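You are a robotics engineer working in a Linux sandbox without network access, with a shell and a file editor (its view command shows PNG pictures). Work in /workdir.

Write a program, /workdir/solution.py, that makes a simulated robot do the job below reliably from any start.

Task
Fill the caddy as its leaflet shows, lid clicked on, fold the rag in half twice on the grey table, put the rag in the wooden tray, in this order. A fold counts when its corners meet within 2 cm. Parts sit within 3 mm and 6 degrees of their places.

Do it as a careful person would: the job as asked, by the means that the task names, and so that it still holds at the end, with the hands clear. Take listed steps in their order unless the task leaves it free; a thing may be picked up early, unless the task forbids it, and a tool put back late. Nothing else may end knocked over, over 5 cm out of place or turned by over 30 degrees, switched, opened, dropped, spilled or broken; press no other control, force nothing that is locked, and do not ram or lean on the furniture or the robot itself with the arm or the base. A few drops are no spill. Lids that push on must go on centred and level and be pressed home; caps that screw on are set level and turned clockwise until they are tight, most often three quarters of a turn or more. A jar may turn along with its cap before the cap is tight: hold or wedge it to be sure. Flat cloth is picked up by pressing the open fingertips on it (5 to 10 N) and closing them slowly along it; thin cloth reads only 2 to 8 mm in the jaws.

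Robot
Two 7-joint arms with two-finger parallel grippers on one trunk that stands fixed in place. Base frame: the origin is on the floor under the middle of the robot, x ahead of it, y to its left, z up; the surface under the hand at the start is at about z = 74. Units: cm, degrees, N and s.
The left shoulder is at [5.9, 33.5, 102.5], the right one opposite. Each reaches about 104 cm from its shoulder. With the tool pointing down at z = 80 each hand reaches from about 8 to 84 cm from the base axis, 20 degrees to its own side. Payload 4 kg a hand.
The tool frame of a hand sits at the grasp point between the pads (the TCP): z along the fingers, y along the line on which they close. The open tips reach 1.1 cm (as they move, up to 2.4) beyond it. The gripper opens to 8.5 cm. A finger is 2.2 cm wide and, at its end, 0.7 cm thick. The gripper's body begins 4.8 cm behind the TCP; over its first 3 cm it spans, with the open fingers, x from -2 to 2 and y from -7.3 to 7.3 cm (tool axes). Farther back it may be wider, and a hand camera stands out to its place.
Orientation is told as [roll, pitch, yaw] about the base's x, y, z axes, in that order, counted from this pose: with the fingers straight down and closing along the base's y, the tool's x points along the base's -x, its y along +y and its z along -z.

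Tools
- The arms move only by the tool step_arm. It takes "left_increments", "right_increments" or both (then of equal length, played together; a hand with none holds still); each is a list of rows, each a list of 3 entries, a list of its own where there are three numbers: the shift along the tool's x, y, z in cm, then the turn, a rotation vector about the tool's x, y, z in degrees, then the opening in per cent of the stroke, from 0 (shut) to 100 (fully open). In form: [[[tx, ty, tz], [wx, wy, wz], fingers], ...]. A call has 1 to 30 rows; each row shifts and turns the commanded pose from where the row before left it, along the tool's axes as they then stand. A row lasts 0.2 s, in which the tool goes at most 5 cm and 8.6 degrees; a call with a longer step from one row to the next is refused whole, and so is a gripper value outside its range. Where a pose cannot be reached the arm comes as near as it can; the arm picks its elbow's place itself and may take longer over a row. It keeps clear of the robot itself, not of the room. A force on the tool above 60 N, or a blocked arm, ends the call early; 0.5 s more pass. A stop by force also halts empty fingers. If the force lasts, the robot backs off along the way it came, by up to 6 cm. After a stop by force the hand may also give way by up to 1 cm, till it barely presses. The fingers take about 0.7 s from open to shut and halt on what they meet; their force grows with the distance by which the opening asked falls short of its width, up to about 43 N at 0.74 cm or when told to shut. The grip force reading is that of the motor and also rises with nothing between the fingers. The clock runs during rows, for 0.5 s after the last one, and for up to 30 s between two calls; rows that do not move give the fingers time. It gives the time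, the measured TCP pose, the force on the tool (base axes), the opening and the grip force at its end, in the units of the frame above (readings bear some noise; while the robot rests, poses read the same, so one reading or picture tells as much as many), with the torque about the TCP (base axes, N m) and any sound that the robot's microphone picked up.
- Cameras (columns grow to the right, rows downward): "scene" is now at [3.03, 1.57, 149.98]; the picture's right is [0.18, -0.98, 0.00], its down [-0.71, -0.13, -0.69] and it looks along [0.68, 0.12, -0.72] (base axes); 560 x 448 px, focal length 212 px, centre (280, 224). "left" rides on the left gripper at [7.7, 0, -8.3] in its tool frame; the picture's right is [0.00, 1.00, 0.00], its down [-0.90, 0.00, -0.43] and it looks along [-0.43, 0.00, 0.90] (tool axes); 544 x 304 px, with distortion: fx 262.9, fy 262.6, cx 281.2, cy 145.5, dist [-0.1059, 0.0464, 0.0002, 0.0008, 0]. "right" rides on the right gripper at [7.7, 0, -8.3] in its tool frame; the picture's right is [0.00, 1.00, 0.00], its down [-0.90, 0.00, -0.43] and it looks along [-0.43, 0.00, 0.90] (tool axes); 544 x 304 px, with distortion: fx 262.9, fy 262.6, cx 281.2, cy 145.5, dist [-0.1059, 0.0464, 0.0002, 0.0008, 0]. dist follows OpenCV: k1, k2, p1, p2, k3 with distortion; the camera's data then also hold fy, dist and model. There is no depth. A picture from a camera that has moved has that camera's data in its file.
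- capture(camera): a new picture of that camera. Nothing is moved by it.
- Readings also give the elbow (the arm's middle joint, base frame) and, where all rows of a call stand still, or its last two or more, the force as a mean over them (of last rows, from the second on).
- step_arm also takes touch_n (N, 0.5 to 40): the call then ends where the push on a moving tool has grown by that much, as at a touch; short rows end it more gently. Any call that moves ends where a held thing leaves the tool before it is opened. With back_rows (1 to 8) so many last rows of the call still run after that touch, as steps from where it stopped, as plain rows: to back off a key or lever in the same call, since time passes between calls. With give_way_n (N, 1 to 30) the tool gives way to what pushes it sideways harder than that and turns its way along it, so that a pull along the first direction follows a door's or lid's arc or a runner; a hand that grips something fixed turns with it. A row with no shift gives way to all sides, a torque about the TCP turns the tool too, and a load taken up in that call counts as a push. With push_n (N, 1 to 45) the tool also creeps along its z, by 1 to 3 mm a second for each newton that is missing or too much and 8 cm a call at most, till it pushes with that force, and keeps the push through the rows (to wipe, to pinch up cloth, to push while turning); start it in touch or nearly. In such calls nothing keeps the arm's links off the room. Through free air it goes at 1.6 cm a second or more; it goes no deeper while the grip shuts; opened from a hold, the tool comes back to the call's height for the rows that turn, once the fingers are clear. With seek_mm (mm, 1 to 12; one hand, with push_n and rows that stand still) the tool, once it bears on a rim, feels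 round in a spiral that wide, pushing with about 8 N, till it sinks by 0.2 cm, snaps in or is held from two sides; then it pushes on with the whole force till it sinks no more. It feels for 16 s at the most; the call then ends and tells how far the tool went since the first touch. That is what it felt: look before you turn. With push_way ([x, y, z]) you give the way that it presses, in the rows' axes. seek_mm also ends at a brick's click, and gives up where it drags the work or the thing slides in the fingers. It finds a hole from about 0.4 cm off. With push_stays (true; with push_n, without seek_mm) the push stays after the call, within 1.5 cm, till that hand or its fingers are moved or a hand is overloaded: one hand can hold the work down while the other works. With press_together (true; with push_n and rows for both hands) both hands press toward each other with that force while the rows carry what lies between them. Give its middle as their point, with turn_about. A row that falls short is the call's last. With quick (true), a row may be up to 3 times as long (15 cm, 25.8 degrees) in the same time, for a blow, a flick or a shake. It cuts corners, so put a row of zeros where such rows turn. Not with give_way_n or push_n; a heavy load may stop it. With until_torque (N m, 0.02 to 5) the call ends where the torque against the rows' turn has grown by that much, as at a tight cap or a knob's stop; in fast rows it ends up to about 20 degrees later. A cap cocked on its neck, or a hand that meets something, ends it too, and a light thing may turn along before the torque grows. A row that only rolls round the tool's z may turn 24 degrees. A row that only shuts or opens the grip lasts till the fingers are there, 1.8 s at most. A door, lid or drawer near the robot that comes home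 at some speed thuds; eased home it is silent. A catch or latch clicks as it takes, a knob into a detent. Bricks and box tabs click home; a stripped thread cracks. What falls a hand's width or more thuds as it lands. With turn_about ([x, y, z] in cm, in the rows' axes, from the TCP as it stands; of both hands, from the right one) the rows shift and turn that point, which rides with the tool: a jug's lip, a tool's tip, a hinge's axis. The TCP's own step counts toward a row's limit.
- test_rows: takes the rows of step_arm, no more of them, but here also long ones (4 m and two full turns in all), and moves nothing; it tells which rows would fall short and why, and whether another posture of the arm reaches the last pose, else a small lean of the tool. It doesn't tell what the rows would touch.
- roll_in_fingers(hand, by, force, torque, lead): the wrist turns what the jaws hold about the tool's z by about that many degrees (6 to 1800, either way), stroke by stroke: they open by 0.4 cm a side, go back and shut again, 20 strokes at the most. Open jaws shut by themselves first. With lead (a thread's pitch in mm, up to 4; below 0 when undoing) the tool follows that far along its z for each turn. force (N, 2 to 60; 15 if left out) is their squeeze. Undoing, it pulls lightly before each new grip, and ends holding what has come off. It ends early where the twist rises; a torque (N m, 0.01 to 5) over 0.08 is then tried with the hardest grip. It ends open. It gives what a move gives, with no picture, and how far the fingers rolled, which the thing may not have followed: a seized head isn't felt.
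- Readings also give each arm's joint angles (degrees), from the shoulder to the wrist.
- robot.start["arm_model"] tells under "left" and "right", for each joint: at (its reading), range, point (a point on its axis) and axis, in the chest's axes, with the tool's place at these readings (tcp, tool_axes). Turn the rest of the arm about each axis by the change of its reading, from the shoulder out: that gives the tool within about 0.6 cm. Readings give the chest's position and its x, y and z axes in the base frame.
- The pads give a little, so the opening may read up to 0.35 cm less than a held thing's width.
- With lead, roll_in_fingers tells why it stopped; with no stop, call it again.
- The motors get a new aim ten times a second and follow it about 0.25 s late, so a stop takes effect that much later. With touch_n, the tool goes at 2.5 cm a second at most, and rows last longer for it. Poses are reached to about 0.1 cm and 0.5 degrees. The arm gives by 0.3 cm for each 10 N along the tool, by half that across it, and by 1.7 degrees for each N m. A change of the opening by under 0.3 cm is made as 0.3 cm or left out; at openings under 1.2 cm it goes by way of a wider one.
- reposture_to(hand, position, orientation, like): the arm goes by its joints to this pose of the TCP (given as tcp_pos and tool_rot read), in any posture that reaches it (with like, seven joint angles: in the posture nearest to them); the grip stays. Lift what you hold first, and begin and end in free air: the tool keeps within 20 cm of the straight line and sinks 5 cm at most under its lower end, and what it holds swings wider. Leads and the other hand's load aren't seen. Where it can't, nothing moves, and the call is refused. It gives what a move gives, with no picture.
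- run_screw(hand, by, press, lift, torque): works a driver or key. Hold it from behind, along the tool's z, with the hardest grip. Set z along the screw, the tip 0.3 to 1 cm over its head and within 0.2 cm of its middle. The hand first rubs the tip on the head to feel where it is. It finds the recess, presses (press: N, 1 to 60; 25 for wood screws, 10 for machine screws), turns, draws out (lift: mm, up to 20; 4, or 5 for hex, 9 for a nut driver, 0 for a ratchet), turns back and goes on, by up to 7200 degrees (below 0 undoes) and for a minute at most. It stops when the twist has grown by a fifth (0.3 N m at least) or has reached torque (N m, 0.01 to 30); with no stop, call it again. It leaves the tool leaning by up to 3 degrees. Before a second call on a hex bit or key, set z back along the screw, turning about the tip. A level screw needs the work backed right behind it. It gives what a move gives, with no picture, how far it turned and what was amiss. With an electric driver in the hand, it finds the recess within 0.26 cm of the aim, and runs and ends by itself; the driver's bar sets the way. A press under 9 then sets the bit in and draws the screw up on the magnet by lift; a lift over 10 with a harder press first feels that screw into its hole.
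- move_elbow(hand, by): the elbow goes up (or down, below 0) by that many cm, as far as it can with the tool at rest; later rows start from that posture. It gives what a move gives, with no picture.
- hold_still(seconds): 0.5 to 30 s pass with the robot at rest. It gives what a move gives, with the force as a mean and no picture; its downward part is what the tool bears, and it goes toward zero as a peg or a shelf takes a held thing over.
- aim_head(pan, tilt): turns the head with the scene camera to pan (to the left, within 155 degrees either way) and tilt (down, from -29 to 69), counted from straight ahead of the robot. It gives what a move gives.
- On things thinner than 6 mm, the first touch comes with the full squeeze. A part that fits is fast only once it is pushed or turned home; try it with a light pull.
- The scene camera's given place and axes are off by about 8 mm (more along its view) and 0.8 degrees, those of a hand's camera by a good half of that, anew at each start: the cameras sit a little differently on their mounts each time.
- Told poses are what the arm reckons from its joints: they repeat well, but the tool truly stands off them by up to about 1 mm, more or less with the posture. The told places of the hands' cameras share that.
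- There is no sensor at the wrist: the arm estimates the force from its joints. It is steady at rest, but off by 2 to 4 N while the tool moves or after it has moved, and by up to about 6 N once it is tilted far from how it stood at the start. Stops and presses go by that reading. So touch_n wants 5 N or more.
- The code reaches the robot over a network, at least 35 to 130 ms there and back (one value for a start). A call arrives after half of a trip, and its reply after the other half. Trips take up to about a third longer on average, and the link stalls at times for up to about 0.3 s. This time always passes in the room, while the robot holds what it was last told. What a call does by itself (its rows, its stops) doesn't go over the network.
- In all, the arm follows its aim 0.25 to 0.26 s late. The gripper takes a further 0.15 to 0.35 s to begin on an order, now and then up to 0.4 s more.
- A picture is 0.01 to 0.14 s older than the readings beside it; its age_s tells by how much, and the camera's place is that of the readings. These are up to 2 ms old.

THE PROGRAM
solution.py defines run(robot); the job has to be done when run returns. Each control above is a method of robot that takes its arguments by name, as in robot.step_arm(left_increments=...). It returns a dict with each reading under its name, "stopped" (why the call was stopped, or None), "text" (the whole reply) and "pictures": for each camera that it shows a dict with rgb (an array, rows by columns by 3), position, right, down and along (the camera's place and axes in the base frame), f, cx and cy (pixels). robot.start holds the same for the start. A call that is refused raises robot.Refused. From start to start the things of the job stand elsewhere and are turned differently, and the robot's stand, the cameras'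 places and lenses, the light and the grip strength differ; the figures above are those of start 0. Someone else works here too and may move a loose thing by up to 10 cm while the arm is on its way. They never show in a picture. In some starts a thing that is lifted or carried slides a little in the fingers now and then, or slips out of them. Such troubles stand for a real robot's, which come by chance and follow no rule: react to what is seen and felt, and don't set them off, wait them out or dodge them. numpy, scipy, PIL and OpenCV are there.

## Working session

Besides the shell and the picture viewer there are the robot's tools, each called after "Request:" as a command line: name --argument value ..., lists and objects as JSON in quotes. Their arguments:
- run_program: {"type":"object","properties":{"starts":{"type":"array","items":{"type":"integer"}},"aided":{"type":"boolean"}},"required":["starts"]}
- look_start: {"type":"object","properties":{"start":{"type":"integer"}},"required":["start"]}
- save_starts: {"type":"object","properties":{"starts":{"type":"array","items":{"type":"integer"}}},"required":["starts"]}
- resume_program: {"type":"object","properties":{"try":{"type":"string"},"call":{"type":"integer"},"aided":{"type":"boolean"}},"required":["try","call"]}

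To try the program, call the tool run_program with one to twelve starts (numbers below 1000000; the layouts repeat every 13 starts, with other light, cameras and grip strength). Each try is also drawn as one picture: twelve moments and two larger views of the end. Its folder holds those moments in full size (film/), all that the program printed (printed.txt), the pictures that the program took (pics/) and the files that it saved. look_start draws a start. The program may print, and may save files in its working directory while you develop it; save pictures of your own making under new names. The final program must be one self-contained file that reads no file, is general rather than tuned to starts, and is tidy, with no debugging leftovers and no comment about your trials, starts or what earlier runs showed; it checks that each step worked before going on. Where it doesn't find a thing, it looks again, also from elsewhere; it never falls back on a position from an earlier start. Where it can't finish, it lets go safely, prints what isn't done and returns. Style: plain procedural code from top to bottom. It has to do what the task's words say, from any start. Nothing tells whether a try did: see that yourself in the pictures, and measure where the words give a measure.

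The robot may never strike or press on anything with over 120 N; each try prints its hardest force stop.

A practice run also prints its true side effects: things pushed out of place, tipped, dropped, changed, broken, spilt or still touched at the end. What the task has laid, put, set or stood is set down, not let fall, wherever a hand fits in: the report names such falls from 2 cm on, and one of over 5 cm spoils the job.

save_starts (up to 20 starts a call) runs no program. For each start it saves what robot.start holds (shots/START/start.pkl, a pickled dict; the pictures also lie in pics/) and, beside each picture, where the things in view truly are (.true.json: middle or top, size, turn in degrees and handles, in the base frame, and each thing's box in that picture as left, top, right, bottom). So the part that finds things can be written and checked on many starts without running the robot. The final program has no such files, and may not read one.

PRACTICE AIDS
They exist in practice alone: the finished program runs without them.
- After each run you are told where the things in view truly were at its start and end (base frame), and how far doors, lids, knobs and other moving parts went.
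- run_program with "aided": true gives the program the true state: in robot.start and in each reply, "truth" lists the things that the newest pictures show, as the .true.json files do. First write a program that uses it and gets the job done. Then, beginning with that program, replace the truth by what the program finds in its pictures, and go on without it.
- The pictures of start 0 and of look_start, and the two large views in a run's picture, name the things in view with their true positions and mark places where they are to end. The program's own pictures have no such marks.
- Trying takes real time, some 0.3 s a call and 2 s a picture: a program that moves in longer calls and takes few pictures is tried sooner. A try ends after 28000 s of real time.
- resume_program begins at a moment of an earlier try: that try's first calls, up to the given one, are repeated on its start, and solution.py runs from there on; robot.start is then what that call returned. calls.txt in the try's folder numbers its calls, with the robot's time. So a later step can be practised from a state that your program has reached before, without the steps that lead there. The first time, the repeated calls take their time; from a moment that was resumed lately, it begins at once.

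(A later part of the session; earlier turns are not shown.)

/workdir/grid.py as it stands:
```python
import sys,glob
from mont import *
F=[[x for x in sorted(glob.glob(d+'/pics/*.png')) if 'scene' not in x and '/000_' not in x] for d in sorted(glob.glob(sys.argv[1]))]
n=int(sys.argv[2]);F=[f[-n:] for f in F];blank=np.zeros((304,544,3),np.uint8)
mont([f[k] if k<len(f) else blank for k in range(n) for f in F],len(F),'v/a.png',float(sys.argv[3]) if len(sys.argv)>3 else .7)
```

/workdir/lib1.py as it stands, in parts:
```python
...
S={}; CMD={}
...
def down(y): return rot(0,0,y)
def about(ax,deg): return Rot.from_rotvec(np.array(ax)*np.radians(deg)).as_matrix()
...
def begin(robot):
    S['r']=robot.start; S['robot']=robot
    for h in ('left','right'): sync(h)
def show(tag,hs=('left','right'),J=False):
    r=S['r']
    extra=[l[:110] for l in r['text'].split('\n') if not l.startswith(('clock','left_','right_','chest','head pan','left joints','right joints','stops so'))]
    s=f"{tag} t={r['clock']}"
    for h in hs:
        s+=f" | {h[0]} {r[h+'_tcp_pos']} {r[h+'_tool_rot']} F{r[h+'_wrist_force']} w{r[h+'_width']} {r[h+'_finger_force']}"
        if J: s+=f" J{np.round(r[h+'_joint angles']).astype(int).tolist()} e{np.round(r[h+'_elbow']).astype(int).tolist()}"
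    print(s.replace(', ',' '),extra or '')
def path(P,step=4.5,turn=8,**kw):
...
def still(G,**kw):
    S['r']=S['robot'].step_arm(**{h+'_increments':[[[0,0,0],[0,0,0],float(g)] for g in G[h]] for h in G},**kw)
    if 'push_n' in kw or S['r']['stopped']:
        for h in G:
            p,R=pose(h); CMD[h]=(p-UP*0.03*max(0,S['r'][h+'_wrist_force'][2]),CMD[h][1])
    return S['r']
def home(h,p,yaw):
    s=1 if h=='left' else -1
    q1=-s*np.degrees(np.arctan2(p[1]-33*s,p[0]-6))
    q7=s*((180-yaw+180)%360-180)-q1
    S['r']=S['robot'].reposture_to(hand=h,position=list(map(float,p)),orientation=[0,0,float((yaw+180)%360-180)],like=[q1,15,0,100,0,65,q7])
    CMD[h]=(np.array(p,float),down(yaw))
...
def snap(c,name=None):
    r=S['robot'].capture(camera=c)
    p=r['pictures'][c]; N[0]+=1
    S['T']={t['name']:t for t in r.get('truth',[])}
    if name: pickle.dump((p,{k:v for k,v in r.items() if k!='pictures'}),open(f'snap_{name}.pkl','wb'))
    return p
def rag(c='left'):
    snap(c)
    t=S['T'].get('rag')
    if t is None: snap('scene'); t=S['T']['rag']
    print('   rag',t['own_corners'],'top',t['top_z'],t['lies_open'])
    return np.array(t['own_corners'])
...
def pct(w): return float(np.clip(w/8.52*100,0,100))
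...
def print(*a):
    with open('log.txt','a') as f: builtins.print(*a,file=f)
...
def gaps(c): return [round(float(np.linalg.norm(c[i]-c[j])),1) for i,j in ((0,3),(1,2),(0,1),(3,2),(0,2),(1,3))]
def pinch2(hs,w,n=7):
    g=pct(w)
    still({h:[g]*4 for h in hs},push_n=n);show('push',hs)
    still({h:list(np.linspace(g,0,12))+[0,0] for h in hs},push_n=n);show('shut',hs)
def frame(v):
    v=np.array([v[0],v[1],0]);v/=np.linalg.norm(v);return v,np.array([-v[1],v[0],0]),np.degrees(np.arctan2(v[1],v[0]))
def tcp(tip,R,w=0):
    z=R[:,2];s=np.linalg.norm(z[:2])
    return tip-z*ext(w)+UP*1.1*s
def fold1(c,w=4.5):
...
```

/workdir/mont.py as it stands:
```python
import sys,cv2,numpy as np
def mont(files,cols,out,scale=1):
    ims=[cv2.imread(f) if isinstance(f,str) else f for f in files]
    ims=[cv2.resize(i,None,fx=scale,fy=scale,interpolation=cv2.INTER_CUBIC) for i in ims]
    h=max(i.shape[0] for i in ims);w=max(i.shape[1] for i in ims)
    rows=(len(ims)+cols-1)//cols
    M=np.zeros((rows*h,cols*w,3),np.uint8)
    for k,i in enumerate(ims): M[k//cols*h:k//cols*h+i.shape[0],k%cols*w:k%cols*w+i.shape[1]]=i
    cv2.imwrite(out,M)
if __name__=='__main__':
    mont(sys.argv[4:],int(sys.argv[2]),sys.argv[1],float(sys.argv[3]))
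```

```bash
cd /workdir; cat runs/006*/log.txt | grep -v '^push\|^   rag' | sed 's/\[[-0-9.]* [-0-9.]* [-0-9.]*\] F/F/g'; python3 grid.py 'runs/006*' 6
```

```text
variant (5, 25, 0, 9)
shut t=28.7 | l [55.58 12.56 76.56] F[-0.5 -0.9 6.8] w0.24 24.7 | r [57.58 -17.39 76.54] F[-1.3 2.2 6.7] w0.2 24.7 
lift t=31.1 | l [61.23 12.98 91.18] F[0.6 -3.4 -1.9] w0.24 25.0 | r [63.4 -17.28 91.25] F[-1.1 2.8 -2.3] w0.2 24.9 
laid t=34.9 | l [45.43 12.34 77.16] F[1.5 -3.1 0.2] w0.24 25.1 | r [47.43 -17.89 76.89] F[-1.7 4.6 0.8] w0.2 24.6 
up t=38.8 | l [47.42 12.35 95.94] F[0.8 -0.8 -0.8] w8.52 0.1 | r [49.44 -17.88 95.71] F[-1.9 1.0 0.0] w8.52 0.0 
[1.0, 0.7, 36.3, 36.1, 36.9, 35.4]
pre t=42.5 | l [58.97 6.65 93.91] F[0.8 -1.3 -1.5] w5.04 0.0 J[23 44 -7 62 5 75 -35] e[33 22 133] | r [41.1 -17.28 93.71] F[-0.7 -0.9 0.4] w5.04 0.2 J[102 17 84 131 -25 24 -176] e[4 -20 143] 
above t=44.4 | l [56.98 -1.51 76.88] F[0.0 -0.6 0.2] w5.04 0.2 J[32 58 -5 66 6 57 -43] e[36 15 125] | r [46.6 -2.65 77.14] F[-0.4 1.2 3.8] w5.04 0.1 J[80 51 51 117 -80 20 -148] e[13 0 128] 
shut t=56.9 | l [57.18 -1.71 76.62] F[0.0 0.0 9.6] w1.03 25.0 | r [46.96 -2.42 76.82] F[-1.4 2.6 9.1] w0.79 6.9 
lift t=61.5 | l [55.72 7.41 93.54] F[-1.4 -2.0 -1.1] w1.03 24.6 | r [45.57 6.1 93.95] F[1.6 0.3 -2.3] w0.32 24.5 
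[4.2, 3.6, 6.0, 2.8, 5.8, 5.4]
laid t=65.8 | l [57.85 -11.59 77.28] F[-3.5 -1.5 0.0] w1.03 24.7 J[44 78 -1 18 8 92 -50] e[36 5 111] | r [47.52 -12.66 77.65] F[0.3 4.3 5.9] w0.36 24.7 J[75 75 86 132 -109 75 -115] e[17 6 113] 
[4.9, 4.6, 4.0, 0.6, 4.6, 5.0]
up t=67.4 | l [58.03 -13.04 77.62] F[1.0 -2.1 -1.0] w3.04 0.1 | r [47.57 -15.03 77.91] F[-0.3 2.3 -1.3] w2.95 0.1 ['left hand out of reach, approached as far as the arm can: row 2 (row 2: joint 4 at its end (1 is at the should']
[5.0, 4.6, 3.4, 0.6, 4.5, 5.1] [[54.4, 6.8, 74.2], [53.2, 3.6, 74.1], [57.8, 3.9, 74.1], [58.3, 3.7, 74.4]]
variant (6, 20, 5, 7)
shut t=30.3 | l [55.91 18.79 76.55] F[-1.2 -0.2 7.9] w0.23 36.0 | r [55.4 -11.37 76.56] F[1.1 0.4 6.7] w0.2 36.2 
lift t=32.6 | l [61.58 18.54 91.32] F[-0.6 0.4 -1.2] w0.23 35.9 | r [61.31 -11.67 91.2] F[1.4 0.8 -1.0] w0.2 35.8 
laid t=36.4 | l [45.55 19.28 76.99] F[0.0 -0.4 0.5] w0.23 35.6 | r [45.36 -10.95 76.88] F[1.1 1.6 -0.9] w0.2 36.0 
up t=40.3 | l [47.63 19.2 95.88] F[-0.9 0.6 0.7] w8.52 0.0 | r [47.35 -11.0 95.72] F[0.6 0.4 -0.5] w8.52 0.1 
[0.9, 0.7, 36.3, 36.2, 37.0, 35.5]
pre t=44.0 | l [58.35 12.49 93.8] F[0.6 0.8 0.3] w6.04 0.1 J[16 43 -8 63 4 78 -25] e[34 25 133] | r [38.76 -9.82 93.73] F[0.5 -0.1 -1.0] w6.01 0.1 J[107 35 90 122 -41 45 -175] e[0 -9 137] 
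above t=44.8 | l [57.78 10.48 91.82] F[0.3 0.4 -0.1] w6.04 0.1 J[18 44 -8 65 4 76 -27] e[34 24 133] | r [39.52 -8.41 92.9] F[-0.8 0.5 -0.7] w6.01 0.0 J[104 37 87 120 -43 45 -176] e[1 -8 136] ["right hand out of reach, approached as far as the arm can: row 1 (row 1: the arm would meet the robot's body; "]
shut t=49.9 | l [57.24 10.47 86.87] F[0.0 0.9 1.3] w0.0 29.1 | r [41.06 -8.42 88.59] F[0.0 0.5 0.9] w0.0 25.7 
lift t=51.1 | l [56.91 11.17 88.7] F[0.1 0.8 -0.9] w0.0 28.7 | r [41.82 -4.64 89.56] F[0.4 0.1 -0.5] w0.0 25.7 ["right hand out of reach, approached as far as the arm can: row 3 (row 3: the arm would meet the robot's body; "]
[0.9, 0.7, 36.3, 36.2, 37.0, 35.5]
laid t=52.0 | l [56.79 11.04 88.89] F[1.2 1.7 -0.7] w0.0 29.0 J[18 44 -8 70 4 70 -27] e[34 24 133] | r [41.81 -4.66 89.57] F[0.4 0.1 -0.6] w0.0 25.9 J[98 43 79 115 -50 44 -175] e[3 -4 133] ["right hand out of reach, approached as far as the arm can: row 1 (row 1: the arm would meet the robot's body; "]
[0.9, 0.7, 36.3, 36.2, 37.0, 35.5]
up t=59.4 | l [56.1 1.45 91.52] F[-0.5 -0.1 -0.3] w8.52 0.1 | r [45.46 1.29 91.66] F[1.5 0.1 -0.8] w8.48 0.1 
[0.9, 0.7, 36.3, 36.2, 37.0, 35.5] [[58.5, 23.0, 74.1], [58.9, -13.3, 74.1], [58.9, -14.0, 74.3], [58.1, 22.2, 74.4]]
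variant (7, 20, 5, 7)
shut t=39.5 | l [54.83 23.5 76.55] F[-1.9 1.1 6.4] w0.24 10.1 | r [55.96 -6.54 76.51] F[-2.9 -0.2 6.8] w0.24 9.0 
lift t=41.8 | l [60.7 23.6 91.42] F[-0.4 -1.3 0.8] w0.24 10.2 | r [61.86 -6.64 91.22] F[-1.9 1.2 -0.5] w0.24 8.5 
laid t=45.6 | l [44.72 23.57 77.09] F[0.6 -0.9 0.5] w0.24 10.1 | r [45.83 -6.72 76.97] F[-0.5 3.0 2.7] w0.24 9.3 
up t=49.6 | l [46.77 23.69 95.91] F[-1.1 1.0 1.1] w8.52 0.1 | r [47.87 -6.74 95.76] F[-1.6 -0.2 -0.2] w8.52 0.1 
[1.0, 0.7, 36.4, 36.2, 37.1, 35.5]
pre t=56.0 | l [58.03 17.44 93.84] F[-0.3 -1.0 1.4] w7.04 0.0 J[12 40 -6 68 3 76 -22] e[33 28 135] | r [39.25 -5.88 93.79] F[-1.0 0.3 -0.3] w7.0 0.0 J[98 74 121 116 -71 91 -150] e[2 7 113] 
above t=57.9 | l [55.78 9.26 76.59] F[-0.1 1.5 1.8] w7.04 0.0 J[21 53 -6 77 3 54 -30] e[38 22 128] | r [45.58 8.5 76.71] F[-0.9 0.7 0.9] w7.0 0.1 J[94 93 102 97 -94 83 -175] e[4 9 100] 
shut t=71.9 | l [55.8 9.09 76.67] F[-0.4 0.8 6.5] w0.4 6.8 | r [45.72 8.55 76.77] F[-1.9 0.5 7.7] w0.56 2.4 
lift t=73.4 | l [55.67 10.22 78.02] F[0.0 0.4 0.5] w0.4 6.7 | r [45.61 9.17 77.72] F[-0.1 2.3 0.6] w0.4 22.0 ['right hand out of reach, approached as far as the arm can: row 1 (row 1: joint 7 at its end (1 is at the shoul']
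[2.1, 0.5, 30.7, 28.9, 31.0, 28.7]
laid t=74.3 | l [55.63 10.58 79.29] F[-0.9 -0.7 0.7] w0.4 6.5 J[19 50 -6 78 3 57 -28] e[37 23 129] | r [45.59 9.34 78.24] F[0.9 2.0 0.6] w0.4 22.3 J[95 88 98 95 -89 78 -176] e[4 9 104] ['right hand out of reach, approached as far as the arm can: row 1 (row 1: joint 7 at its end (1 is at the shoul']
[2.1, 0.5, 29.9, 28.1, 30.1, 27.8]
up t=80.2 | l [56.01 6.14 91.59] F[-0.1 -1.0 0.7] w8.52 0.1 | r [45.54 5.59 91.63] F[-1.4 -0.4 0.4] w8.52 0.1 
[2.1, 0.4, 28.4, 26.5, 28.6, 26.3] [[46.4, 19.6, 74.1], [62.3, -3.9, 74.1], [62.7, -3.9, 74.3], [47.7, 18.0, 74.4]]
```

View /workdir/v/a.png

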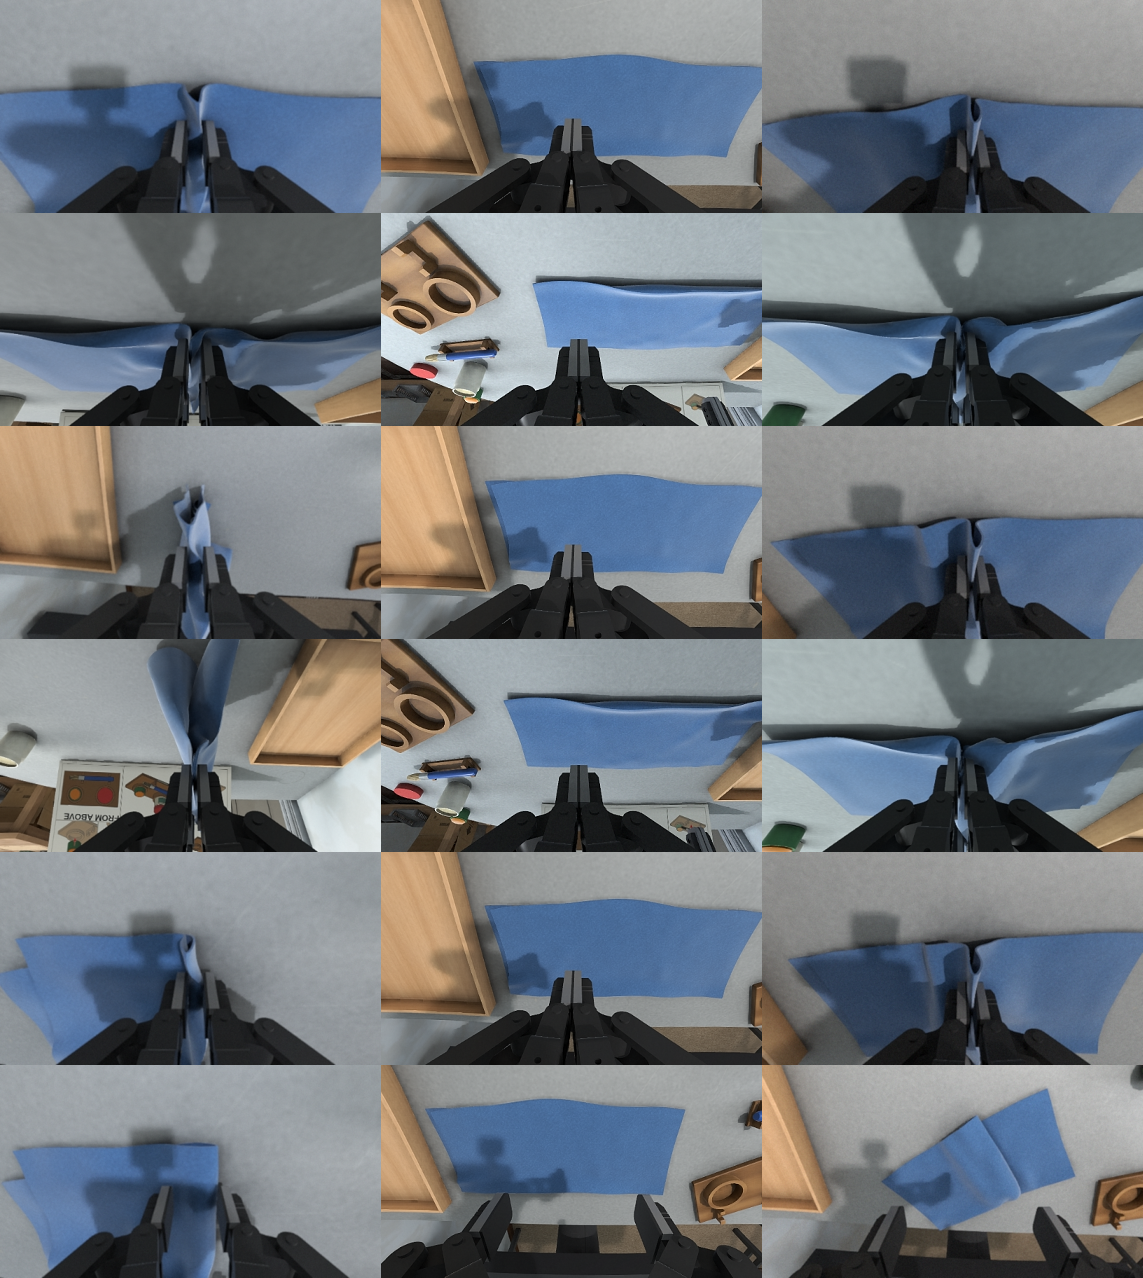

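```bash
cd /workdir; cat >> lib1.py <<'E'
def spin(h,p,y0,y1,g):
    n=max(1,int(np.ceil(abs(y1-y0)/90)));p0=CMD[h][0]
    path({h:[(p0+(np.array(p)-p0)*(i+1)/n,down(y0+(y1-y0)*(i+1)/n),g) for i in range(n)]})
E
cat lib1.py > solution.py; cat >> solution.py <<'E'
def run(robot):
    begin(robot)
    T={t['name']:t for t in robot.start['truth']}
    c=np.array(T['rag']['own_corners'])
    v={403:[(5,7),(5,10),(6,7),(6,10)],409:[(7,7),(7,10),(8,7),(8,10)],397:[(6,5),(6,14),(4.5,14),(7,14)]}[int(round(c[0,0]*10))]
    c=fold1(c)
    e=c[0]+c[3]-c[1]-c[2];ex,ey,a=frame([e[1],-e[0]])
    m=c.mean(0);m[2]=74
    G={'left':m-2.3*ex,'right':m-12.7*ex}
    R={'left':down(a+180),'right':down(a)}
    spin('right',G['right']-14*ey+20*UP,a+90,a+360,70);spin('left',G['left']+12*ey+20*UP,a+270,a+180,70)
    for sep in (14,13,12,11,10.4):
        G={'left':m-7.5*ex+sep/2*ex,'right':m-7.5*ex-sep/2*ex}
        path({h:[(G[h]+12*UP,R[h],70)] for h in G});show('sep %s'%sep,J=True)
        if 'reach' in S['r']['text']: break
    for t in (0,3,6,9):
        R={'left':about(ey,t)@down(a+180),'right':about(ey,-t)@down(a)}
        G={'left':m-2.3*ex,'right':m-12.7*ex}
        path({h:[(tcp(G[h],R[h],6)+8*UP,R[h],70)] for h in G});show('tilt %s'%t)
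        if 'reach' not in S['r']['text']: break
    for w,n in v:
        print('== w,n',w,n)
        g=pct(w)
        path({h:[(tcp(G[h],R[h],w)+3*UP,R[h],g),(tcp(G[h],R[h],w)+1*UP,R[h],g)] for h in G})
        pinch2(list(G),w,n)
        path({h:[(tcp(G[h],R[h])+4*UP,R[h],0)] for h in G},step=1);show('lifted')
        snap('left');snap('right')
        path({h:[(tcp(G[h],R[h])+.6*UP,R[h],0)] for h in G},step=1)
        still({h:[0]*3+list(np.linspace(0,pct(w+.5),8)) for h in G},push_n=5)
        path({h:[(tcp(G[h],R[h],w)+6*UP,R[h],pct(w+.5))] for h in G},step=1)
        c=rag('left');print(gaps(c))
E
```

```text
(no output)
```

Request:
run_program --starts '[1,3,9]' --aided true

```text
start 1: the program ran to its end; ended at 158 s after 58 calls; force stops 0; side effects: none; picture: runs/007_start1/film.png
truly, at the start (base frame, cm): paste caddy middle [46.6, -33.9, 75.4], turned 108.0 degrees; paste jar middle [66.6, -29.0, 77.0], turned 3.0 degrees; sponge damper middle [69.1, -39.9, 75.7], turned -18.0 degrees; round brush middle [59.5, -38.5, 75.9], turned -86.0 degrees; jar lid middle [70.6, -48.4, 74.7], turned 173.0 degrees; rag middle [56.9, -2.7, 74.1], its own corners [[40.3, 15.1, 74.1], [42.6, -21.0, 74.1], [72.6, -19.9, 74.1], [70.3, 16.2, 74.3]], 100% lying open; grey table top [65.3, -4.0, 74.0], turned -90.0 degrees; wooden tray top [54.3, 31.5, 74.5], turned -90.0 degrees; brush rest middle [59.2, -37.1, 74.9], turned -86.0 degrees; wooden tray middle [54.3, 31.5, 75.5], turned -90.0 degrees; leaflet middle [83.3, -3.4, 87.3], turned -89.0 degrees
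truly, at the end (base frame, cm): paste caddy middle [46.6, -33.9, 75.4], turned 108.0 degrees; paste jar middle [66.6, -29.0, 77.0], turned 3.0 degrees; sponge damper middle [69.1, -39.9, 75.7], turned -18.0 degrees; round brush middle [59.5, -38.5, 75.9], turned -86.0 degrees; jar lid middle [70.6, -48.4, 74.7], turned 173.0 degrees; rag middle [51.0, -2.5, 74.3], its own corners [[57.2, 16.2, 74.1], [57.0, -19.7, 74.1], [57.1, -20.2, 74.3], [57.1, 15.0, 74.5]], 50% lying open; grey table top [65.3, -4.0, 74.0], turned -90.0 degrees; wooden tray top [54.3, 31.5, 74.5], turned -90.0 degrees; leaflet middle [83.3, -3.4, 87.3], turned -89.0 degrees; wooden tray middle [54.3, 31.5, 75.5], turned -90.0 degrees; brush rest middle [59.2, -37.1, 74.9], turned -86.0 degrees

start 3: the program ran to its end; ended at 161 s after 58 calls; force stops 0; side effects: none; picture: runs/007_start3/film.png
truly, at the start (base frame, cm): paste caddy middle [45.9, -30.1, 75.4], turned -63.0 degrees; paste jar middle [67.7, -31.6, 77.0], turned 69.0 degrees; sponge damper middle [80.6, -36.9, 75.7], turned -163.0 degrees; round brush middle [60.0, -30.7, 75.9], turned -80.0 degrees; jar lid middle [69.1, -44.3, 74.7], turned 120.0 degrees; rag middle [56.0, 3.4, 74.1], its own corners [[40.9, 22.5, 74.1], [40.2, -13.7, 74.1], [70.2, -15.1, 74.1], [70.9, 21.1, 74.3]], 100% lying open; grey table top [65.3, 1.0, 74.0], turned -90.0 degrees; wooden tray top [54.3, 36.5, 74.5], turned -90.0 degrees; brush rest middle [59.6, -29.3, 74.9], turned -80.0 degrees; wooden tray middle [54.3, 36.5, 75.5], turned -90.0 degrees; leaflet middle [83.9, 7.4, 87.3], turned -91.0 degrees
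truly, at the end (base frame, cm): paste caddy middle [45.9, -30.1, 75.4], turned -63.0 degrees; round brush middle [60.0, -30.7, 75.9], turned -80.0 degrees; jar lid middle [69.1, -44.3, 74.7], turned 120.0 degrees; rag middle [50.4, 3.3, 74.8], its own corners [[57.2, 16.4, 74.1], [57.3, -10.2, 74.1], [59.4, -9.4, 74.1], [57.3, 16.4, 74.5]], 41% lying open; grey table top [65.3, 1.0, 74.0], turned -90.0 degrees; wooden tray top [54.3, 36.5, 74.5], turned -90.0 degrees; leaflet middle [83.9, 7.4, 87.3], turned -91.0 degrees; wooden tray middle [54.3, 36.5, 75.5], turned -90.0 degrees; brush rest middle [59.6, -29.3, 74.9], turned -80.0 degrees

start 9: the program ran to its end; ended at 169 s after 58 calls; force stops 0; side effects: none; picture: runs/007_start9/film.png
truly, at the start (base frame, cm): paste caddy middle [47.0, -28.0, 75.4], turned -72.0 degrees; paste jar middle [75.1, -22.7, 77.0], turned -108.0 degrees; sponge damper middle [66.7, -17.1, 75.7], turned -170.0 degrees; round brush middle [63.6, -31.2, 75.9], turned -125.0 degrees; jar lid middle [80.5, -33.9, 74.7], turned -42.0 degrees; rag middle [55.8, 8.2, 74.1], its own corners [[39.7, 26.5, 74.1], [40.9, -9.7, 74.1], [71.0, -9.5, 74.1], [69.8, 26.6, 74.3]], 100% lying open; grey table top [65.3, 6.0, 74.0], turned -90.0 degrees; wooden tray top [54.3, 41.5, 74.5], turned -90.0 degrees; leaflet middle [84.2, 18.6, 87.3], turned -87.0 degrees; brush rest middle [64.3, -29.9, 74.9], turned -125.0 degrees; wooden tray middle [54.3, 41.5, 75.5], turned -90.0 degrees
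truly, at the end (base frame, cm): paste caddy middle [47.0, -28.0, 75.4], turned -72.0 degrees; sponge damper middle [66.7, -17.1, 75.7], turned -170.0 degrees; round brush middle [63.6, -31.2, 75.9], turned -125.0 degrees; rag middle [50.0, 8.7, 74.5], its own corners [[55.3, 25.9, 74.1], [55.2, -7.3, 74.1], [55.8, -7.9, 74.3], [55.7, 24.0, 74.4]], 46% lying open; grey table top [65.3, 6.0, 74.0], turned -90.0 degrees; wooden tray top [54.3, 41.5, 74.5], turned -90.0 degrees; leaflet middle [84.2, 18.6, 87.3], turned -87.0 degrees; wooden tray middle [54.3, 41.5, 75.5], turned -90.0 degrees; brush rest middle [64.3, -29.9, 74.9], turned -125.0 degrees
```

```bash
cd /workdir; cat runs/007*/log.txt | grep  '^sep\|^tilt\|^==\|^lifted\|^\[' | sed 's/\[[-0-9.]* [-0-9.]* [-0-9.]*\] F\[[^]]*\]//g' | cut -c1-250; python3 grid.py 'runs/007*' 12 .6; python3 -c "
import cv2;a=cv2.imread('v/a.png');h=a.shape[0]//2
import numpy as np;cv2.imwrite('v/a.png',np.hstack([a[:h],a[h:]]))"
```

```text
[0.9, 0.8, 36.3, 36.2, 37.1, 35.4]
sep 14 t=53.9 | l [59.42 -1.75 86.05]  w6.0 0.1 J[31 54 -6 55 5 71 -40] e[36 16 127] | r [45.52 -2.79 85.84]  w5.92 0.0 J[10 46 -48 90 38 61 116] e[36 -28 132] 
sep 13 t=55.4 | l [58.87 -1.7 85.87]  w6.0 0.1 J[31 54 -6 56 5 70 -40] e[35 16 127] | r [45.98 -2.79 85.77]  w5.92 0.0 J[10 47 -48 90 38 61 116] e[36 -28 132] 
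sep 12 t=56.1 | l [58.42 -1.82 85.93]  w6.0 0.1 J[31 53 -6 57 5 70 -41] e[35 16 128] | r [46.5 -2.72 85.8]  w5.92 0.0 J[10 47 -48 89 38 62 117] e[36 -28 131] 
sep 11 t=56.9 | l [57.86 -1.89 85.87]  w6.0 0.0 J[31 53 -6 59 5 69 -41] e[35 16 128] | r [47.02 -2.74 85.83]  w5.92 0.0 J[10 48 -48 88 38 62 117] e[36 -28 131] 
sep 10.4 t=58.7 | l [57.72 -1.8 85.85]  w6.0 0.1 J[31 52 -6 59 5 69 -41] e[35 16 128] | r [47.23 -2.68 85.85]  w5.92 0.0 J[23 40 -22 88 18 55 133] e[31 -23 135] 
tilt 0 t=59.4 | l [57.75 -1.82 83.83]  w6.0 0.2 | r [47.31 -2.66 83.69]  w5.92 0.0 
== w,n 5 7
lifted t=72.1 | l [57.38 -1.91 80.12]  w0.53 4.2 | r [46.93 -2.78 80.21]  w0.36 24.7 
[1.0, 0.7, 35.6, 35.3, 36.3, 34.6]
== w,n 5 10
lifted t=91.1 | l [57.33 -1.78 79.75]  w1.12 23.4 | r [46.88 -2.9 79.88]  w0.36 24.6 
[1.1, 0.6, 36.0, 35.5, 36.6, 34.9]
== w,n 6 7
lifted t=117.2 | l [57.46 -1.87 78.1]  w1.08 23.1 | r [47.0 -2.69 78.16]  w0.32 24.9 ['stopped in row 4 (left hand): the arm was blocked (hand on the other arm); the commanded pose is now the measu']
[1.2, 0.6, 36.2, 35.7, 36.8, 35.1]
== w,n 6 10
lifted t=141.6 | l [57.3 -1.83 79.74]  w1.12 23.1 | r [46.8 -2.83 79.87]  w0.32 24.1 
[1.3, 0.5, 35.9, 35.2, 36.4, 34.7]
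[0.9, 0.7, 36.3, 36.2, 37.0, 35.5]
sep 14 t=52.9 | l [57.99 4.46 85.76]  w5.92 0.1 J[26 48 -6 68 6 64 -33] e[34 20 130] | r [44.14 4.3 86.0]  w6.01 0.0 J[19 50 -49 82 40 66 107] e[37 -23 130] 
sep 13 t=53.6 | l [57.49 4.48 85.84]  w5.92 0.1 J[26 48 -6 70 5 63 -33] e[34 20 131] | r [44.6 4.33 86.04]  w6.01 0.0 J[18 51 -49 82 40 66 108] e[37 -24 130] 
sep 12 t=54.8 | l [57.04 4.51 85.92]  w5.92 0.0 J[22 48 -14 70 12 63 -38] e[35 22 131] | r [45.09 4.3 86.07]  w6.01 0.0 J[18 51 -49 81 40 66 108] e[37 -24 129] 
sep 11 t=55.9 | l [56.5 4.45 85.9]  w5.92 0.1 J[19 48 -21 71 17 64 -42] e[36 23 131] | r [45.62 4.25 86.09]  w6.01 0.0 J[18 52 -49 80 40 67 109] e[37 -23 129] 
sep 10.4 t=58.6 | l [56.33 4.53 85.83]  w5.92 0.0 J[19 48 -21 72 17 64 -42] e[36 23 131] | r [45.86 4.39 86.05]  w6.01 0.1 J[45 42 3 81 -2 57 139] e[26 -14 134] 
tilt 0 t=59.3 | l [56.27 4.44 83.7]  w5.92 0.0 | r [45.82 4.3 83.89]  w6.01 0.2 
== w,n 7 7
lifted t=68.9 | l [56.13 4.54 80.07]  w0.36 35.6 | r [45.73 4.27 80.14]  w0.36 35.2 
[1.1, 0.5, 36.1, 35.5, 36.6, 35.0]
== w,n 7 10
lifted t=99.6 | l [56.14 4.45 79.81]  w0.2 35.5 | r [45.66 4.24 79.84]  w0.33 36.2 
[2.1, 0.9, 33.6, 31.7, 33.5, 31.7]
== w,n 8 7
lifted t=123.7 | l [55.99 4.44 79.96]  w0.36 35.7 | r [45.59 4.23 80.04]  w0.33 35.2 
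[0.6, 1.7, 30.4, 29.9, 30.1, 30.2]
== w,n 8 10
lifted t=148.8 | l [56.09 4.68 79.95]  w0.36 35.7 | r [45.57 4.19 80.07]  w1.2 34.7 
[0.4, 2.2, 26.6, 25.9, 25.9, 26.6]
[1.0, 0.7, 36.4, 36.2, 37.1, 35.5]
sep 14 t=63.0 | l [57.9 9.45 85.91]  w5.92 0.1 J[22 45 -5 74 4 61 -30] e[34 22 132] | r [43.96 8.56 86.09]  w6.0 0.0 J[23 54 -52 75 42 70 107] e[38 -21 127] 
sep 13 t=64.5 | l [57.44 9.43 85.81]  w5.92 0.1 J[22 45 -5 76 4 60 -30] e[34 22 132] | r [44.41 8.6 86.03]  w6.0 0.0 J[23 55 -52 74 43 70 108] e[38 -20 127] 
sep 12 t=65.7 | l [56.95 9.37 85.91]  w5.92 0.0 J[18 45 -12 76 10 60 -35] e[34 24 132] | r [44.94 8.64 86.06]  w6.0 0.0 J[23 55 -52 73 43 71 108] e[38 -20 127] 
sep 11 t=66.9 | l [56.45 9.33 85.88]  w5.92 0.1 J[15 45 -19 77 16 60 -40] e[35 26 132] | r [45.48 8.68 86.01]  w6.0 0.0 J[23 56 -52 72 43 71 109] e[38 -20 127] 
sep 10.4 t=69.1 | l [56.26 9.38 85.89]  w5.92 0.1 J[15 45 -19 78 16 60 -40] e[35 26 132] | r [45.66 8.74 86.09]  w6.0 0.1 J[40 46 -12 73 9 62 131] e[29 -14 132] 
tilt 0 t=69.9 | l [56.25 9.34 83.77]  w5.92 0.0 | r [45.72 8.65 83.96]  w6.0 0.1 
== w,n 6 5
lifted t=82.2 | l [56.1 9.32 80.28]  w1.12 22.2 | r [45.57 8.62 80.23]  w0.36 22.7 
[1.2, 1.1, 33.2, 33.2, 34.3, 32.1]
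== w,n 6 14
lifted t=108.9 | l [56.09 9.1 77.74]  w0.48 21.4 | r [45.49 8.66 77.72]  w0.4 21.6 ['stopped in row 4 (left hand): the arm was blocked (hand on the other arm); the commanded pose is now the measu']
[1.2, 1.0, 34.7, 34.6, 35.7, 33.6]
== w,n 4.5 14
lifted t=130.9 | l [55.88 9.26 79.94]  w0.44 21.6 | r [45.43 8.65 79.94]  w0.4 8.3 
[0.9, 0.7, 33.8, 33.7, 34.4, 33.1]
== w,n 7 14
lifted t=157.4 | l [55.87 9.52 79.74]  w0.4 21.5 | r [45.36 8.69 79.76]  w0.4 21.8 
[2.0, 0.9, 33.2, 31.9, 33.8, 31.3]
```

View /workdir/v/a.png

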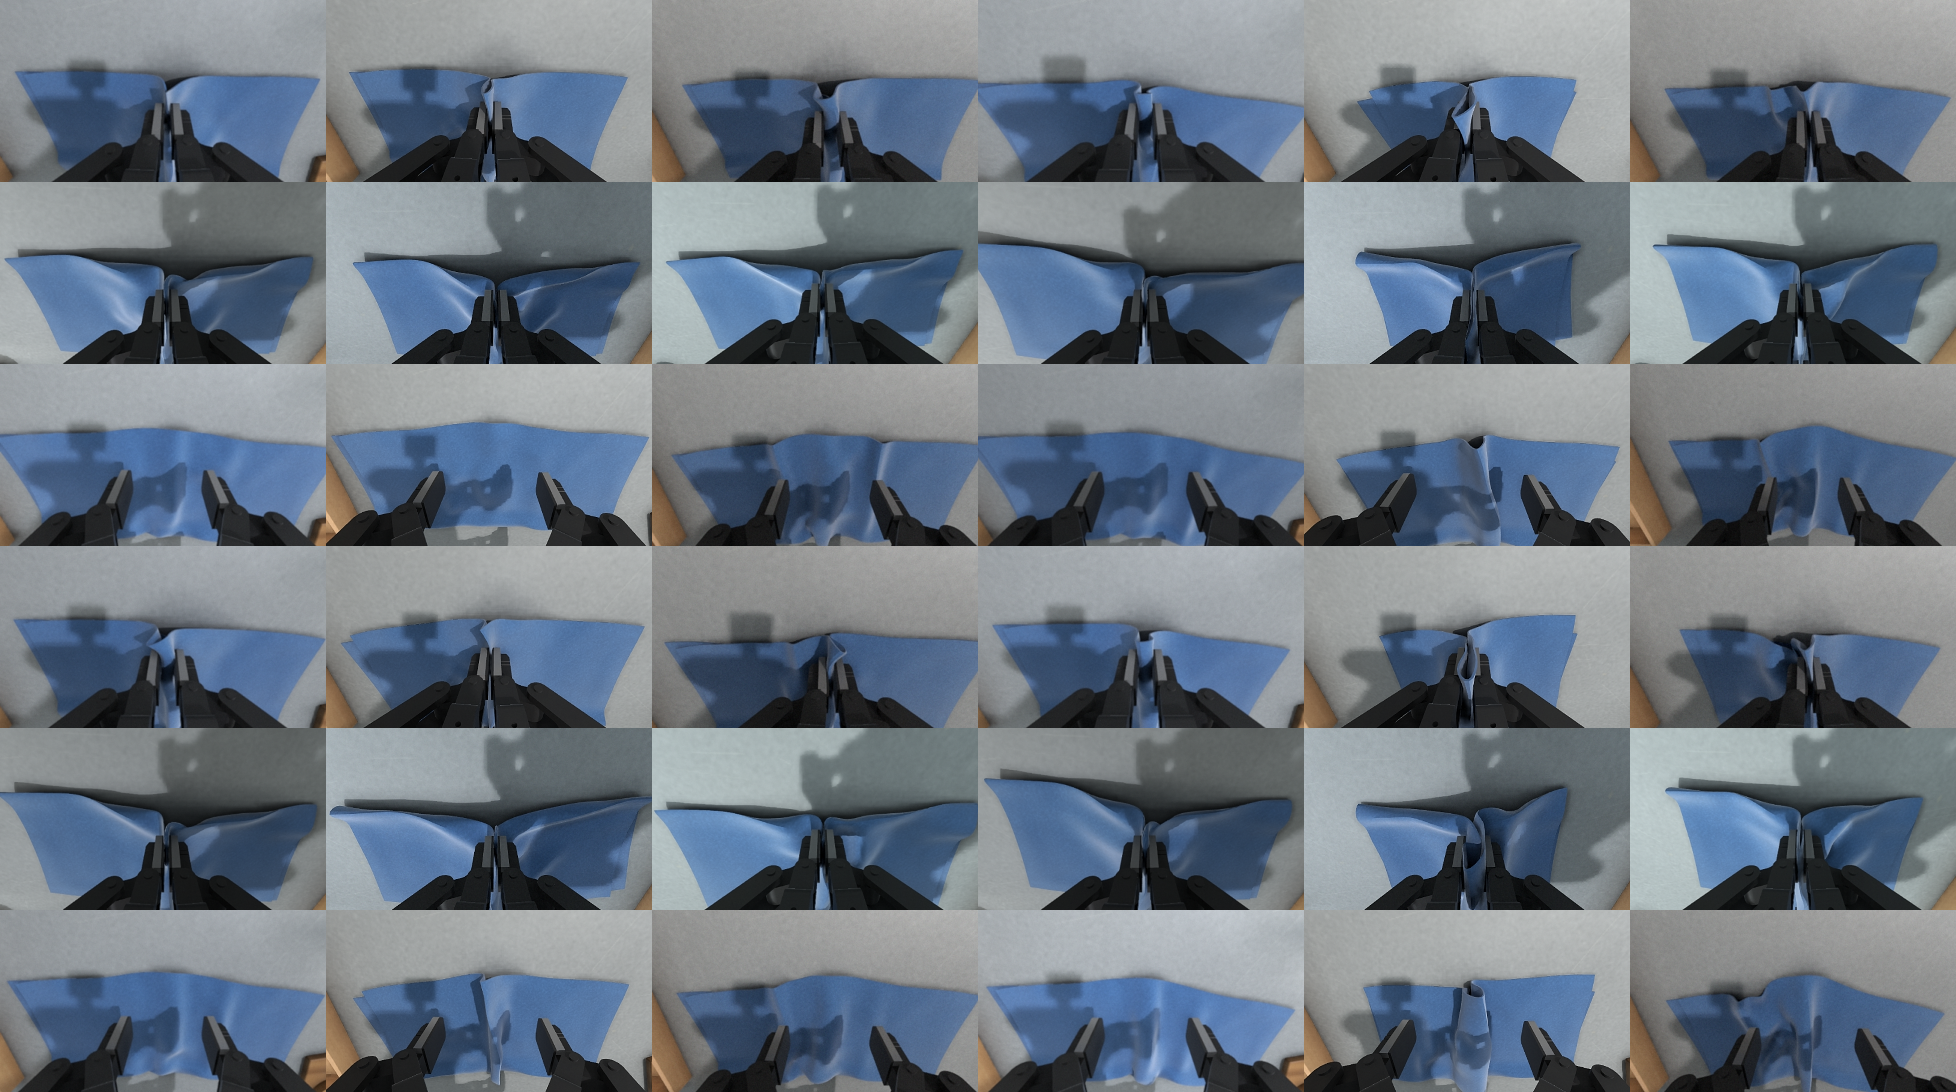

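```bash
cd /workdir; cat > vis0.py <<'E'
import numpy as np,cv2,pickle,json
np.set_printoptions(precision=2,suppress=True,linewidth=200)
def project(p,X):
    X=np.asarray(X,float);d=X-p['position'];z=d@p['along'];x=d@p['right']/z;y=d@p['down']/z
    if 'dist' in p:
        k1,k2,p1,p2,k3=p['dist'];r=x*x+y*y;s=1+k1*r+k2*r*r+k3*r**3
        x,y=x*s+2*p1*x*y+p2*(r+2*x*x),y*s+p1*(r+2*y*y)+2*p2*x*y
    return np.stack([p['f']*x+p['cx'],p.get('fy',p['f'])*y+p['cy']],-1)
def ortho(p,c,a,hx,hy,z,s):
    u=np.arange(-hy,hy,1/s);v=np.arange(-hx,hx,1/s);U,V=np.meshgrid(u,v)
    ex=np.array([np.cos(a),np.sin(a)]);ey=np.array([-ex[1],ex[0]])
    X=np.dstack([c[0]-V*ex[0]-U*ey[0],c[1]-V*ex[1]-U*ey[1],U*0+z])
    q=project(p,X).astype(np.float32)
    return cv2.remap(p['rgb'],q[...,0],q[...,1],cv2.INTER_CUBIC)
def loadpic(f):
    p={k:(np.array(v) if isinstance(v,list) else v) for k,v in json.load(open(f[:-4]+'.json')).items()}
    p['rgb']=cv2.imread(f)[...,::-1].copy();return p
E
python3 -c "
from vis0 import *
from mont import *
O=[]
for s in (0,2,11):
    p=loadpic(f'shots/{s}/pics/000_left.png')
    c=np.array([t for t in json.load(open(f'shots/{s}/pics/000_left.true.json'))['things'] if t['name']=='rag'][0]['own_corners'])
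    e=c[3]-c[0]+c[2]-c[1]
    o=ortho(p,c.mean(0),np.arctan2(e[1],e[0]),18,21,74.1,14)[...,::-1].copy()
    for k in range(0,43,3): cv2.line(o,(k*14,0),(k*14,600),(0,255,255),1);cv2.line(o,(0,k*14),(600,k*14),(0,255,255),1)
    O.append(o)
mont(O,3,'v/a.png')"
```

```text
(no output)
```

View /workdir/v/a.png

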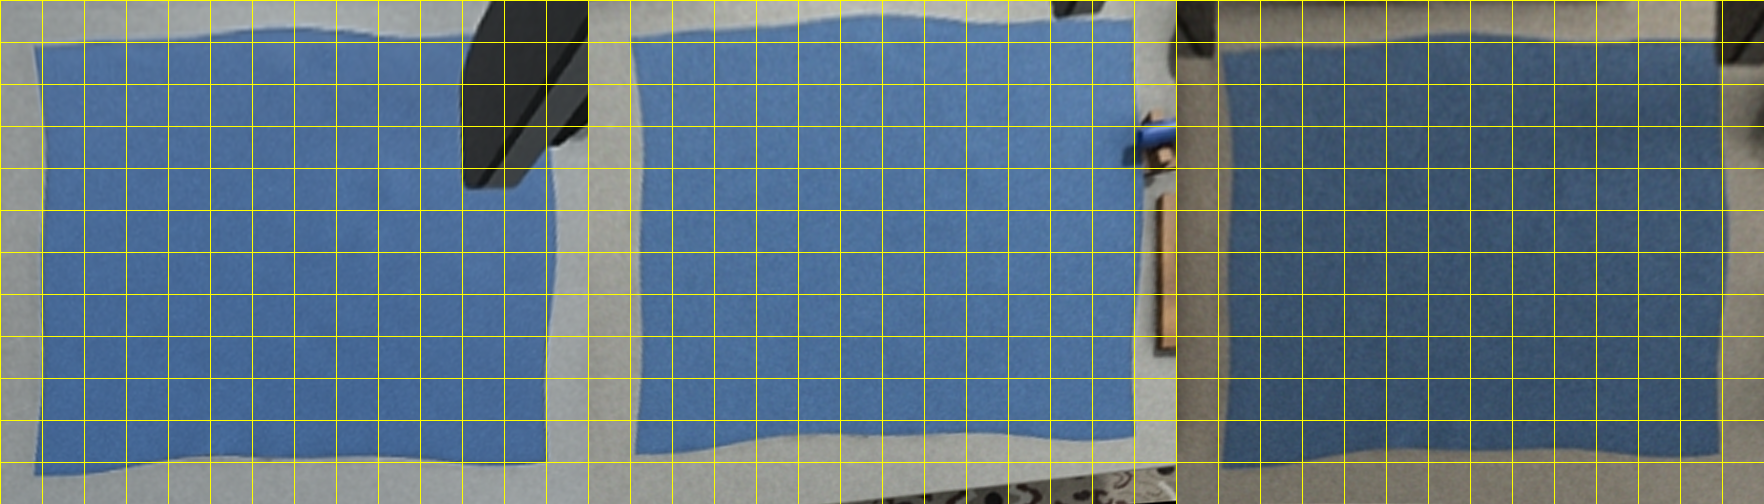

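```bash
cd /workdir; cat >> lib1.py <<'E'
def fold2(c,w,io,ic,t=6,n=7,d=-1):
    e=c[0]+c[3]-c[1]-c[2];ex,ey,a=frame([e[1],-e[0]])
    m=c.mean(0);m[2]=74
    R={'left':about(ey,t)@down(a+180),'right':about(ey,-t)@down(a)}
    G={'left':m-io*ex,'right':m-(14.6-ic)*ex}
    g=pct(w)
    home('right',G['right']-14*ey-3*ex+20*UP,a+360);spin('left',G['left']+8*ey+3*ex+20*UP,a+270,a+180,g)
    path({h:[(tcp(G[h],R[h],w)+10*UP,R[h],g),(tcp(G[h],R[h],w)+1*UP,R[h],g)] for h in G});show('above',J=True)
    pinch2(list(G),w,n)
    G={h:tcp(G[h],R[h]) for h in G}
    path({h:[(G[h]+17.5*UP-9*d*ey,R[h],0)] for h in G},step=2);show('lift2')
    c=rag('left');print(gaps(c));snap('right')
    path({h:[(G[h]+14.5*UP-5*d*ey,R[h],0),(G[h]+7.5*UP+2*d*ey,R[h],0),(G[h]+1.2*UP+10*d*ey,R[h],0)] for h in G},step=1.5);show('laid',J=True)
    path({h:[(G[h]+1.2*UP+11*d*ey,R[h],25),(G[h]+1.5*UP+13.5*d*ey,R[h],35),(G[h]+6*UP+15*d*ey,R[h],35),(G[h]+15*UP+0*d*ey,R[h],100)] for h in G},step=1.5);show('up')
    c=rag('left');print(gaps(c),c.tolist());snap('right');return c
def which(robot):
    T={t['name']:t for t in robot.start['truth']}
    c=np.array(T['rag']['own_corners'])
    return [440,403,405,409,348,311,304,368,-1,397,325,291,407].index(int(round(c[0,0]*10))),c
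E
cat lib1.py > solution.py; cat >> solution.py <<'E'
def run(robot):
    begin(robot)
    s,c=which(robot)
    v={1:(5,3.6,2.2),3:(4,3.6,2.2),9:(6.5,3.6,2.2),0:(5,4.3,2.2,8),2:(5,3.0,2.8),4:(6,3.3,1.5)}[s]
    print('== variant',s,v)
    c=fold1(c)
    c=fold2(c,*v)
E
```

```text
(no output)
```

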